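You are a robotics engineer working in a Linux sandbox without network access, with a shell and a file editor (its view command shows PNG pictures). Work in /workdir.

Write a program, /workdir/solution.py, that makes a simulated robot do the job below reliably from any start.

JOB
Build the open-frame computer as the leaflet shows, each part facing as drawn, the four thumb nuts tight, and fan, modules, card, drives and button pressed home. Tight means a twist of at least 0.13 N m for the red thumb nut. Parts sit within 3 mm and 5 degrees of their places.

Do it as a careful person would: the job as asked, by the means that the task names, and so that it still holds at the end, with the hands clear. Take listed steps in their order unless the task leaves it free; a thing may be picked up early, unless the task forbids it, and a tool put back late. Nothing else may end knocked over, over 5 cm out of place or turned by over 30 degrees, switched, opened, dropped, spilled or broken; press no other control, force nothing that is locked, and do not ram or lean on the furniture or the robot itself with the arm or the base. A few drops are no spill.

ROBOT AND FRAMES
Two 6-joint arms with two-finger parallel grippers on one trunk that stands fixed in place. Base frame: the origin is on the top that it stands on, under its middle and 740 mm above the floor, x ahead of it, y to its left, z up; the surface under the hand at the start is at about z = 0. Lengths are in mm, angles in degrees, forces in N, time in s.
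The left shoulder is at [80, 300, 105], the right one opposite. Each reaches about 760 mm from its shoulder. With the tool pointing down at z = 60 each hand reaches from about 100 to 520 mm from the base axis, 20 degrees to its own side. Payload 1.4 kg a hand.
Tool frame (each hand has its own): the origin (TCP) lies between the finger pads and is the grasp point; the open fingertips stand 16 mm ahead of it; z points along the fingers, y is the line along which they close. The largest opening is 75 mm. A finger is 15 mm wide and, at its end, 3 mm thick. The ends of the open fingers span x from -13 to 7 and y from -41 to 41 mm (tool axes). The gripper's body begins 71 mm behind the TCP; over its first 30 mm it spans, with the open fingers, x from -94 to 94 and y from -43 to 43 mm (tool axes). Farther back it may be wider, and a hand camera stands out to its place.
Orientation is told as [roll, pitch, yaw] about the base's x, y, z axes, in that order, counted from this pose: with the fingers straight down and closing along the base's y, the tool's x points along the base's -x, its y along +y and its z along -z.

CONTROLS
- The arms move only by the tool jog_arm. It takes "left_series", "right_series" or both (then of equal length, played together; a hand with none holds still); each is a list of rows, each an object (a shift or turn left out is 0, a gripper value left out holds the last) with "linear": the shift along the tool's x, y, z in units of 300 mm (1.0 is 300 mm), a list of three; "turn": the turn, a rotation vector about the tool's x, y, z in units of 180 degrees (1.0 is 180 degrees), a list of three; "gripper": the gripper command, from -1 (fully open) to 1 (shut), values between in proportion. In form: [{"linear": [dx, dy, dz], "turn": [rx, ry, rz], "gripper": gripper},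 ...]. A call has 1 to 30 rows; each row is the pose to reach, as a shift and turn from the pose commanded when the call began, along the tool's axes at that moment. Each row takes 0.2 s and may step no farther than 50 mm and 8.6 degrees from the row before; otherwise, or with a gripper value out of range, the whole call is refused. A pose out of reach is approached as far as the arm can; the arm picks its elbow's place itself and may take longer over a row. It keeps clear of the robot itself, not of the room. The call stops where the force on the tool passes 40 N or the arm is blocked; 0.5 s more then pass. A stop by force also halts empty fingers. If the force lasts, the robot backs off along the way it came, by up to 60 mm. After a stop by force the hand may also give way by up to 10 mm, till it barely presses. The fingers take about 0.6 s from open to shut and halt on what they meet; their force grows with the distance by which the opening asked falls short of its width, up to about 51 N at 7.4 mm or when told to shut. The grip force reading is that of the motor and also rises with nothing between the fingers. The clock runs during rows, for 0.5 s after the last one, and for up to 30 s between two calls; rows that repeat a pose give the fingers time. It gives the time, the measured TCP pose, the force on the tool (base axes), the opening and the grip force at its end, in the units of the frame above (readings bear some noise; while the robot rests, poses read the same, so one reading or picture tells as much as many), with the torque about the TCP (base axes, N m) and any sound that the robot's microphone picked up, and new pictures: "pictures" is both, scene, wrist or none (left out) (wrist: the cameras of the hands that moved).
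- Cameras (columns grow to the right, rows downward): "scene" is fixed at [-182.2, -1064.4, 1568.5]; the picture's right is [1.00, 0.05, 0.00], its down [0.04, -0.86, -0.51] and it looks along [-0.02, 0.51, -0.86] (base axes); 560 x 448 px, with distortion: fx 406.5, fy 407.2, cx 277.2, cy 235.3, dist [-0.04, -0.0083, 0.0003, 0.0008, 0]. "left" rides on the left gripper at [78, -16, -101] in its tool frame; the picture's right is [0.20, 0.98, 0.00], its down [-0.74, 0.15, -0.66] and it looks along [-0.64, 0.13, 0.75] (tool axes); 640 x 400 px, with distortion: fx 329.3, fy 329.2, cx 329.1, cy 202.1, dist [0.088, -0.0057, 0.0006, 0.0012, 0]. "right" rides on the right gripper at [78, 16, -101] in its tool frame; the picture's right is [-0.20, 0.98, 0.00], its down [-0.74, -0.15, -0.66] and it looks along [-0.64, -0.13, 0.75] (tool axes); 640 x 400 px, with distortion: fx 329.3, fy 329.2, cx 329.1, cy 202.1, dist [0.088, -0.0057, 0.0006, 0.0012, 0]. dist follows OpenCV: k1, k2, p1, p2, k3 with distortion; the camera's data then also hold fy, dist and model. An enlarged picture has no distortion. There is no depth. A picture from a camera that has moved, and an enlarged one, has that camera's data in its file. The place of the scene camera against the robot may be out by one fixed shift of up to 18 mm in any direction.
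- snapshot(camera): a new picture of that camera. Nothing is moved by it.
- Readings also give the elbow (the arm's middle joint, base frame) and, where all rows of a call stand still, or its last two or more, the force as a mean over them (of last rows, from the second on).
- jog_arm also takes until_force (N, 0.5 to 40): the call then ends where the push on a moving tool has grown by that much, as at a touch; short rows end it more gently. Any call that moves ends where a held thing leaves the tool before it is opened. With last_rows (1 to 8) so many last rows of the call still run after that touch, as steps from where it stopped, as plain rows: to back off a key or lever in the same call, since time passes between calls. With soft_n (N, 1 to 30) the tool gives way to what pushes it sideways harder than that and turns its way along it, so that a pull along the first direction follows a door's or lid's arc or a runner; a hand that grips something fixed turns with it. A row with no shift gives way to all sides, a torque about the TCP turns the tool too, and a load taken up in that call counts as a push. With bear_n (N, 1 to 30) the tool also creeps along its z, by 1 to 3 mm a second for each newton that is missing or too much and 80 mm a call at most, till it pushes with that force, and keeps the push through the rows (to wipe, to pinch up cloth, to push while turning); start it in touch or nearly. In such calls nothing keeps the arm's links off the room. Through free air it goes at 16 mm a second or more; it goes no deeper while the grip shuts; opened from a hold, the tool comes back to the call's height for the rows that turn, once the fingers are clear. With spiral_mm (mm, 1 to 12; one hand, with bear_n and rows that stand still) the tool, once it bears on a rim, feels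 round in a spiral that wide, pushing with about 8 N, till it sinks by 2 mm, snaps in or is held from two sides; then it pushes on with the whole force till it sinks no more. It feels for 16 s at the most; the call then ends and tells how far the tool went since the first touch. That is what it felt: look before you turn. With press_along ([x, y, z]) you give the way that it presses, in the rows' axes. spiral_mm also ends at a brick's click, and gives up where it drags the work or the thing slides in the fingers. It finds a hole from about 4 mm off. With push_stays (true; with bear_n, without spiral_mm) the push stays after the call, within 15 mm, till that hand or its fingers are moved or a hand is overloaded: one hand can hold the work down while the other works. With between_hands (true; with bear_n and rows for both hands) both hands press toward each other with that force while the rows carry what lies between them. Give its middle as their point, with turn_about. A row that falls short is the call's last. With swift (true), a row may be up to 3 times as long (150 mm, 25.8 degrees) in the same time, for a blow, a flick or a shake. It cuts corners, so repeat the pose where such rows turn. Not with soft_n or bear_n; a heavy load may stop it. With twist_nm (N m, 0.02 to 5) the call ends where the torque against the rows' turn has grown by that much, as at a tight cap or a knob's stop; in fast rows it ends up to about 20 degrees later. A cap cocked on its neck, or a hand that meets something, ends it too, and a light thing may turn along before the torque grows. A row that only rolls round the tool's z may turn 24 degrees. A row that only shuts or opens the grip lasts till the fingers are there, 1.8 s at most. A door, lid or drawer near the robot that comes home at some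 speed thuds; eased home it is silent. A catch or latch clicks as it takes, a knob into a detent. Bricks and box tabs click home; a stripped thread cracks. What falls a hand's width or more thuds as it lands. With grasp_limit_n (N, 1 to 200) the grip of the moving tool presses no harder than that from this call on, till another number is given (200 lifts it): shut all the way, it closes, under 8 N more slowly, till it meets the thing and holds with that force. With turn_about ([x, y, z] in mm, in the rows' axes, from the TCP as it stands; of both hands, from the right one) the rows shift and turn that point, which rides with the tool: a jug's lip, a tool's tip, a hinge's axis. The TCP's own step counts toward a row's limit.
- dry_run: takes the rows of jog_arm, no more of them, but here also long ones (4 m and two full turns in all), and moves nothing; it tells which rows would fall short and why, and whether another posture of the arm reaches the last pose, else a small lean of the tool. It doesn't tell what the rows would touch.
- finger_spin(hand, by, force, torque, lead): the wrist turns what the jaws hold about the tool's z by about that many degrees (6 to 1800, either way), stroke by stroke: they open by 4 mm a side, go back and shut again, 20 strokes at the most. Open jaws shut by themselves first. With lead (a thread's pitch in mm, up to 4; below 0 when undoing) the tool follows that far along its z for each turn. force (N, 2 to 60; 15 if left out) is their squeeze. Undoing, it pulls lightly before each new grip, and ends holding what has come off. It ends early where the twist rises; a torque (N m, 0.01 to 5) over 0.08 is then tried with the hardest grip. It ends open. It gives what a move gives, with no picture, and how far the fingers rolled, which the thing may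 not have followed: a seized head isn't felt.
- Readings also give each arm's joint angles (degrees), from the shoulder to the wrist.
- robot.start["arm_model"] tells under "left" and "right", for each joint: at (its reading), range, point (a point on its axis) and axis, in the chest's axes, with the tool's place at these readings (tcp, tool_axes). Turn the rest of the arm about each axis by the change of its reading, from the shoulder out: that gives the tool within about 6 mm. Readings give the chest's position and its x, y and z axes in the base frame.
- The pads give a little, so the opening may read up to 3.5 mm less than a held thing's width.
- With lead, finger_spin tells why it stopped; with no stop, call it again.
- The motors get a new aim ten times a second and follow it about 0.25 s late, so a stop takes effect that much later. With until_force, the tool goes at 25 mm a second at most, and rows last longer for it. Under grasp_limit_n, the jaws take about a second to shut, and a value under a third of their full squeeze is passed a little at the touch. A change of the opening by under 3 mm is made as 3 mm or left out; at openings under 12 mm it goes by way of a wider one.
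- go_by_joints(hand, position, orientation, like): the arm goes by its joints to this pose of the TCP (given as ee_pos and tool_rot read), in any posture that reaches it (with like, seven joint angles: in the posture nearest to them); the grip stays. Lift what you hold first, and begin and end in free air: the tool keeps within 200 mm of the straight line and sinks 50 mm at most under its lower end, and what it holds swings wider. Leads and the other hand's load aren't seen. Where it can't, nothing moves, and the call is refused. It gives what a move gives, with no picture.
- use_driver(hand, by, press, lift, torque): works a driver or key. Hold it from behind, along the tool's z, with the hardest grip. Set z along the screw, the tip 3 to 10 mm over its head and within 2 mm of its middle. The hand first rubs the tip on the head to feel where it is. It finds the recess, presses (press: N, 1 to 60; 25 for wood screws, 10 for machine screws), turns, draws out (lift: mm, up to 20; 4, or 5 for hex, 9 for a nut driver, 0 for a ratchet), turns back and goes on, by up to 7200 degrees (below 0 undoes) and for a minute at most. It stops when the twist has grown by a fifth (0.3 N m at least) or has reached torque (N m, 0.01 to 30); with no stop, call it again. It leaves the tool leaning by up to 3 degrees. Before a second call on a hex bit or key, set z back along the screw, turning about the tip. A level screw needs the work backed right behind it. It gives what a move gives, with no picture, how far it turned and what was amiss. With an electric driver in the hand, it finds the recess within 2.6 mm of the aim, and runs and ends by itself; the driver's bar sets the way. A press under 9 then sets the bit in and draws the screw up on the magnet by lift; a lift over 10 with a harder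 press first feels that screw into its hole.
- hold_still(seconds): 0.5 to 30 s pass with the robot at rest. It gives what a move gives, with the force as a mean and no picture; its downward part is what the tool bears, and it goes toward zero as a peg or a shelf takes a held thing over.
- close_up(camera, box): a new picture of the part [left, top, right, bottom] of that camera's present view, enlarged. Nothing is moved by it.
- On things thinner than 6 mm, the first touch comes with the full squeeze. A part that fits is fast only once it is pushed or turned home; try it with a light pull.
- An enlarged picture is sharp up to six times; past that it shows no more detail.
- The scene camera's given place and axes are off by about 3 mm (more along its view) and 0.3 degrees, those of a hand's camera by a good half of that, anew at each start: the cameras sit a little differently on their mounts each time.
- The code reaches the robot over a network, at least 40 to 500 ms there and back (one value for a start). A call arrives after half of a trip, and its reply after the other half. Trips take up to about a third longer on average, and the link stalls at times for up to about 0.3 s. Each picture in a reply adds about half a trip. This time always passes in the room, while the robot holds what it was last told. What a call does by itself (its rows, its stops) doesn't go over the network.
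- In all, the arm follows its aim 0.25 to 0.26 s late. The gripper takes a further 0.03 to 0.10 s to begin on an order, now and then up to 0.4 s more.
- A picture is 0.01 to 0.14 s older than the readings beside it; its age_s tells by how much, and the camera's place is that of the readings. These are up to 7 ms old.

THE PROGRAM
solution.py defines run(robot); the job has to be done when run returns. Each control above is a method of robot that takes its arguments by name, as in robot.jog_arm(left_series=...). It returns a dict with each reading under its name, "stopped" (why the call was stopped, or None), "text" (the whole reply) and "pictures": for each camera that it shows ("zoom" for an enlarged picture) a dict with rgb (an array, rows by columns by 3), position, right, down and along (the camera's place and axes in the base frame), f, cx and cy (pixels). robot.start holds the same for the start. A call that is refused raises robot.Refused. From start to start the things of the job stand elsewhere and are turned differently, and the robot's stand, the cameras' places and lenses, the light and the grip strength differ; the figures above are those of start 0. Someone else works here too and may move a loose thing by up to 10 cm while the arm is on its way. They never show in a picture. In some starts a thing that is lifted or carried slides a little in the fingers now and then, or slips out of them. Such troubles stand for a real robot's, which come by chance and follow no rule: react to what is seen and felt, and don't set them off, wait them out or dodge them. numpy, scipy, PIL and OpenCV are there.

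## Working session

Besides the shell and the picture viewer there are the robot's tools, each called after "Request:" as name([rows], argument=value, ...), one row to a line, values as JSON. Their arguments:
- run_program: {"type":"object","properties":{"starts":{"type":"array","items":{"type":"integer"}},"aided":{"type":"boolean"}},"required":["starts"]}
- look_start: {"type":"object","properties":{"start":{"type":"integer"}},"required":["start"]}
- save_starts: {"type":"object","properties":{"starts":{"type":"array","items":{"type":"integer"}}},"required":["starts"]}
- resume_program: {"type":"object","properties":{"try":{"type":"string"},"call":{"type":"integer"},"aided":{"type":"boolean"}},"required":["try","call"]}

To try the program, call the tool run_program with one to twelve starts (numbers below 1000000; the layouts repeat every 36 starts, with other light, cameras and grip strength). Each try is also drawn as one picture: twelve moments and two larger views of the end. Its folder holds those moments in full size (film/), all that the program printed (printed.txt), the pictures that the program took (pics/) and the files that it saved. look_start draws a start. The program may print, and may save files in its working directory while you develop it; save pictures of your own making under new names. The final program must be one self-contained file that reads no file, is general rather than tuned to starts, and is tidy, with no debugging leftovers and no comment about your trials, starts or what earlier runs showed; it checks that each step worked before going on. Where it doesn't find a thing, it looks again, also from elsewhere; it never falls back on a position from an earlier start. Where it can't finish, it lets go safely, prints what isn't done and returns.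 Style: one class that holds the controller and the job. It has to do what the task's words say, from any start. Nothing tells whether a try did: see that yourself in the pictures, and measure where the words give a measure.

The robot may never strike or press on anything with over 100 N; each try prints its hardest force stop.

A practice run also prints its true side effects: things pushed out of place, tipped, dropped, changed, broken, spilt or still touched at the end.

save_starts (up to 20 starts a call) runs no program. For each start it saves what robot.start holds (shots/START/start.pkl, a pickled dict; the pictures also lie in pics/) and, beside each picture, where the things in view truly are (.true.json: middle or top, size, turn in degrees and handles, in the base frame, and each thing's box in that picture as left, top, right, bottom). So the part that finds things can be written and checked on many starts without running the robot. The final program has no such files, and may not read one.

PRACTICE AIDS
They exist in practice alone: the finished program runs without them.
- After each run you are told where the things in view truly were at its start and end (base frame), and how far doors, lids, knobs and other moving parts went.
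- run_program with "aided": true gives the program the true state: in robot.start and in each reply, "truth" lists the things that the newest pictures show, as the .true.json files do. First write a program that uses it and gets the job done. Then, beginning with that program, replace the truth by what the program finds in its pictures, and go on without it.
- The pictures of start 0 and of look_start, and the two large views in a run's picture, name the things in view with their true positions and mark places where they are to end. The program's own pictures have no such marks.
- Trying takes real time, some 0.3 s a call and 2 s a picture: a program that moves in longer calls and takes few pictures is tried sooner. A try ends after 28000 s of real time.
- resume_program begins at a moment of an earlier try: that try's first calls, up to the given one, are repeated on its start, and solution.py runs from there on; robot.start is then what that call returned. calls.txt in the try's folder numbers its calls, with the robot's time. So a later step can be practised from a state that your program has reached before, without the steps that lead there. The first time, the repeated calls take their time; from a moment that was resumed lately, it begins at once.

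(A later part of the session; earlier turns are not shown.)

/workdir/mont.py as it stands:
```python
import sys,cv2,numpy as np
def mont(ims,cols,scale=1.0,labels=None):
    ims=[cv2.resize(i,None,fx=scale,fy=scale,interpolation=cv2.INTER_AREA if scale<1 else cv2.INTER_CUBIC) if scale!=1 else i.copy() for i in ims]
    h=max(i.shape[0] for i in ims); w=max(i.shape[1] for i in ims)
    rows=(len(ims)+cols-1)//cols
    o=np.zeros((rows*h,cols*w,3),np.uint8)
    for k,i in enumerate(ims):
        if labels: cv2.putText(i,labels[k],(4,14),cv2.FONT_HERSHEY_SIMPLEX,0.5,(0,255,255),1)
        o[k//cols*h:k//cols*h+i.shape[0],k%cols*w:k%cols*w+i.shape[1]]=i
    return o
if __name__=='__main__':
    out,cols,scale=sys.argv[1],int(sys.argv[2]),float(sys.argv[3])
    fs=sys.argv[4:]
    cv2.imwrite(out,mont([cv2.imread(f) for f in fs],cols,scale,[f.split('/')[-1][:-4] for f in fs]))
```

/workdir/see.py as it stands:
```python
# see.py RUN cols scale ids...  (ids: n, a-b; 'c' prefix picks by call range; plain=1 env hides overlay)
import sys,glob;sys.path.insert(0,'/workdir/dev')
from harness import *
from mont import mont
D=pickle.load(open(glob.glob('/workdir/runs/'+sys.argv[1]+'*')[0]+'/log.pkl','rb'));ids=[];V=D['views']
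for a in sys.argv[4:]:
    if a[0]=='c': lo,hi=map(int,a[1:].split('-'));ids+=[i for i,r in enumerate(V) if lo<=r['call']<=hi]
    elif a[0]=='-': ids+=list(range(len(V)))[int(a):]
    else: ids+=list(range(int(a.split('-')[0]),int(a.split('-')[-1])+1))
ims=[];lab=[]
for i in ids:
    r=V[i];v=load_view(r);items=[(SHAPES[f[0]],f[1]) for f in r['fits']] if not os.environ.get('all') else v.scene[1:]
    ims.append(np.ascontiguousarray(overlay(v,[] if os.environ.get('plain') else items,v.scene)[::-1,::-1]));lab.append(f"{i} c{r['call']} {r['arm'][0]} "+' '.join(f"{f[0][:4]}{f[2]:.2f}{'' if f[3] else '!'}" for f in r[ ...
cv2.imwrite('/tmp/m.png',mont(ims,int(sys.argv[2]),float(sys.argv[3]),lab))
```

```bash
cd /workdir; python see.py 033 3 .85 7 10 11 13 45 47 49 50 92; cat /tmp/feas.txt | cut -c1-220
```

```text
0 [ 342. -252.  -88.] {'spacer': 3, 'nut': 2, 'leaflet': 1} spa:r1 boa:r2 nut:r1/210 nut:r1/204 chi:r2 sin:r2 fan:r10 mod:l4 mod:l4 [CAR !!>LR] but:r1 [DRI L>R] [DRI L>R]
1 [313. 190. -90.] {'spacer': 3, 'nut': 2, 'chip': 1, 'button': 1} spa:l4 boa:l2 nut:l4/210 nut:r3/204 sin:l1 fan:l2 mod:l7 [MOD !!>LR] [CAR R>L] dri:l3 dri:l4
2 [312. -70. -89.] {'spacer': 2, 'nut': 2, 'sink': 1, 'button': 1, 'leaflet': 1} spa:r1 spa:r1 boa:l2 nut:r1/204 nut:r1/210 chi:r2 fan:l4 mod:l3 mod:l2 car:r2 dri:l7 dri:l11
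3 [344. 149. -96.] {'spacer': 4, 'nut': 3, 'chip': 1, 'leaflet': 1} boa:l2 nut:l2/210 sin:r3 fan:l1 mod:l3 mod:l3 [CAR R>L] but:r1 dri:l2 dri:l3
4 [260. 148. -94.] {'spacer': 4, 'nut': 3, 'button': 1} boa:l2 nut:l1/200 chi:l2 sin:r2 fan:l3 mod:l2 mod:l1 [CAR R>L] dri:l2 dri:l2
5 [ 333. -254. -101.] {'spacer': 3, 'nut': 1, 'leaflet': 1} spa:r1 boa:r2 nut:r1/204 nut:r1/210 chi:r2 sin:r1 nut:r1/194 fan:r2 mod:r3 mod:r3 car:r4 but:r1 [DRI LR>R] [DRI L>R]
6 [ 249.   12. -179.] {'spacer': 4, 'nut': 1, 'leaflet': 1} boa:l2 nut:r2/210 nut:r1/210 chi:r2 sin:r1 nut:r1/194 fan:l1 mod:l3 mod:l4 [CAR R>LR] but:r1 dri:l2 dri:l2
7 [313.  90. -90.] {'spacer': 3, 'nut': 4, 'chip': 1} spa:l1 boa:l2 sin:r2 fan:l1 mod:l4 [MOD L>LR] [CAR R>L] but:r1 dri:l3 dri:l4
8 [347. 186. -90.] {'spacer': 4, 'nut': 3, 'leaflet': 1} boa:l2 [NUT R>LR]/210 chi:l2 sin:l3 [FAN !!>LR] mod:l5 mod:l4 [CAR R>L] but:l2 dri:l3 dri:l6
9 [311. -62. -92.] {'spacer': 2, 'nut': 3, 'button': 1, 'leaflet': 1} spa:r1 spa:r1 boa:l2 nut:r1/210 chi:r2 sin:r1 fan:l2 mod:l2 mod:l2 car:r3 dri:l6 dri:l10
10 [313.  90. -90.] {'spacer': 1, 'nut': 3, 'leaflet': 1} spa:l1 spa:r2 spa:l3 boa:l2 nut:r3/204 chi:l2 sin:l1 fan:l2 mod:l2 mod:l2 [CAR R>L] but:r1 dri:l2 dri:l3
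11 [320. 222.  -3.] {'spacer': 4, 'nut': 4, 'chip': 1, 'button': 1} boa:l3 sin:l1 fan:l1 mod:l4 mod:l12 car:r3 [DRI L>LR] [DRI L>L]
12 [320. 246. -90.] {'spacer': 3, 'nut': 3, 'chip': 1} spa:l1 boa:l2 nut:l1/210 sin:l5 fan:l1 mod:l3 mod:l2 [CAR R>L] but:l1 dri:l4 dri:l7
13 [349.  84. -86.] {'spacer': 3, 'nut': 4, 'button': 1} spa:r3 boa:l2 chi:r3 sin:r2 fan:l1 mod:l2 mod:l2 [CAR R>LR] dri:l3 dri:l3
14 [ 300. -124.  -16.] {'spacer': 2, 'nut': 2, 'fan': 1, 'button': 1} spa:r1 spa:r1 boa:l2 nut:r1/210 nut:r1/204 chi:r2 sin:r1 mod:l3 mod:l3 car:r2 [DRI L>LR] [DRI L>LR]
15 [220. 209. -89.] {'spacer': 4, 'nut': 2, 'chip': 1, 'button': 1} boa:l2 nut:l2/42 nut:r2/210 sin:l2 fan:l2 mod:l4 mod:l3 [CAR R>L] dri:l2 dri:l3
16 [259. 224.  91.] {'spacer': 4, 'nut': 3} boa:l2 nut:l1/204 chi:l2 sin:l2 fan:l1 mod:l2 mod:l1 [CAR R>LR] but:l1 [DRI L>L] [DRI L>L]
17 [335. 245. -86.] {'spacer': 4, 'nut': 2} boa:l2 nut:l11/210 nut:r10/204 chi:l2 sin:l3 fan:l1 mod:l4 mod:l4 [CAR R>L] but:l1 dri:l4 dri:l4
18 [310. -45. -92.] {'spacer': 2, 'nut': 2, 'leaflet': 1} spa:r1 spa:r1 boa:l2 nut:r1/210 nut:r1/204 chi:r2 sin:r2 fan:l2 mod:l2 mod:l2 car:r3 but:r2 dri:l5 dri:l6
19 [315. -47. -88.] {'spacer': 2, 'nut': 1, 'button': 1, 'leaflet': 1} spa:r1 spa:r1 boa:l2 nut:r1/204 nut:r1/210 chi:r2 sin:r1 nut:r1/194 fan:r2 mod:l3 mod:l4 car:r2 dri:l5 dri:l10
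20 [328. 206.  -8.] {'spacer': 2, 'nut': 4, 'button': 1, 'leaflet': 1} spa:r1 spa:l2 boa:l3 chi:l2 sin:l2 fan:l1 mod:l10 [MOD !!>LR] [CAR R>LR] dri:l8 [DRI L>LR]
21 [304.  52. -88.] {'spacer': 2, 'nut': 2, 'chip': 1, 'sink': 1, 'leaflet': 1} spa:r2 spa:r2 boa:l2 nut:r2/204 nut:r1/194 fan:l1 mod:l6 [MOD L>LR] car:r5 but:r1 dri:l3 dri:l4
22 [322. 157. -90.] {'spacer': 4, 'nut': 4} boa:l2 chi:l2 sin:r3 fan:l10 mod:l3 mod:l2 [CAR R>L] but:r1 dri:l3 dri:l8
23 [ 331. -147.  -92.] {'spacer': 2, 'nut': 3, 'leaflet': 1} spa:r1 spa:r1 boa:r3 nut:r1/204 chi:r2 sin:r2 fan:l3 mod:l3 mod:l2 car:r2 but:r1 [DRI L>R] [DRI L>R]
24 [292. 157. -89.] {'spacer': 4, 'nut': 3, 'sink': 1} boa:l2 nut:l1/190 chi:l2 fan:l1 mod:l2 mod:l2 [CAR R>L] but:r1 dri:l3 dri:l5
25 [313. 240. -90.] {'spacer': 3, 'nut': 3} spa:l15 boa:l2 nut:l1/210 chi:l2 sin:l2 fan:l2 mod:l5 mod:l6 [CAR R>L] but:l1 dri:l5 dri:l10
26 [ 278. -251.  -87.] {'spacer': 1, 'nut': 1, 'button': 1, 'leaflet': 1} spa:r1 spa:r1 spa:r1 boa:r2 nut:r1/210 nut:r1/204 chi:r2 sin:r1 nut:r1/194 fan:r3 mod:l3 mod:l2 car:r3 dri:r7 dri:r8
27 [ 316. -160.  -89.] {'spacer': 1, 'nut': 2, 'chip': 1, 'leaflet': 1} spa:r1 spa:r1 spa:r2 boa:l3 nut:r1/204 nut:r1/210 sin:r1 fan:l2 mod:l3 mod:l2 car:r2 but:r1 [DRI L>R] [DRI L>R]
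28 [269.  88. -89.] {'spacer': 3, 'nut': 4, 'button': 1} spa:r2 boa:l2 chi:r2 sin:r2 fan:l1 mod:l3 mod:l6 [CAR R>L] dri:l3 dri:l4
29 [313. 140. -90.] {'spacer': 4, 'nut': 3} boa:l2 nut:l3/210 chi:l2 sin:r3 fan:l1 mod:l3 mod:l3 [CAR R>L] but:r1 dri:l3 dri:l4
30 [264. 127.  91.] {'spacer': 3, 'nut': 2, 'button': 1, 'leaflet': 1} spa:r1 boa:l2 nut:r1/204 nut:r1/204 chi:r3 sin:r2 fan:l2 mod:l3 mod:l7 car:r4 [DRI L>L] [DRI L>L]
31 [313.  40. -89.] {'spacer': 3, 'nut': 3, 'chip': 1, 'button': 1} spa:r2 boa:l2 nut:r2/210 sin:r5 fan:l3 mod:l3 mod:l3 car:r5 dri:l3 dri:l4
32 [ 260. -105.   -6.] {'spacer': 2, 'nut': 1, 'leaflet': 1} spa:r2 spa:r1 boa:l2 nut:r1/64 nut:r1/204 chi:r2 sin:r1 nut:r1/200 fan:l2 mod:l7 [MOD R>LR] car:r3 but:r1 [DRI L>LR] [DRI L>LR]
```

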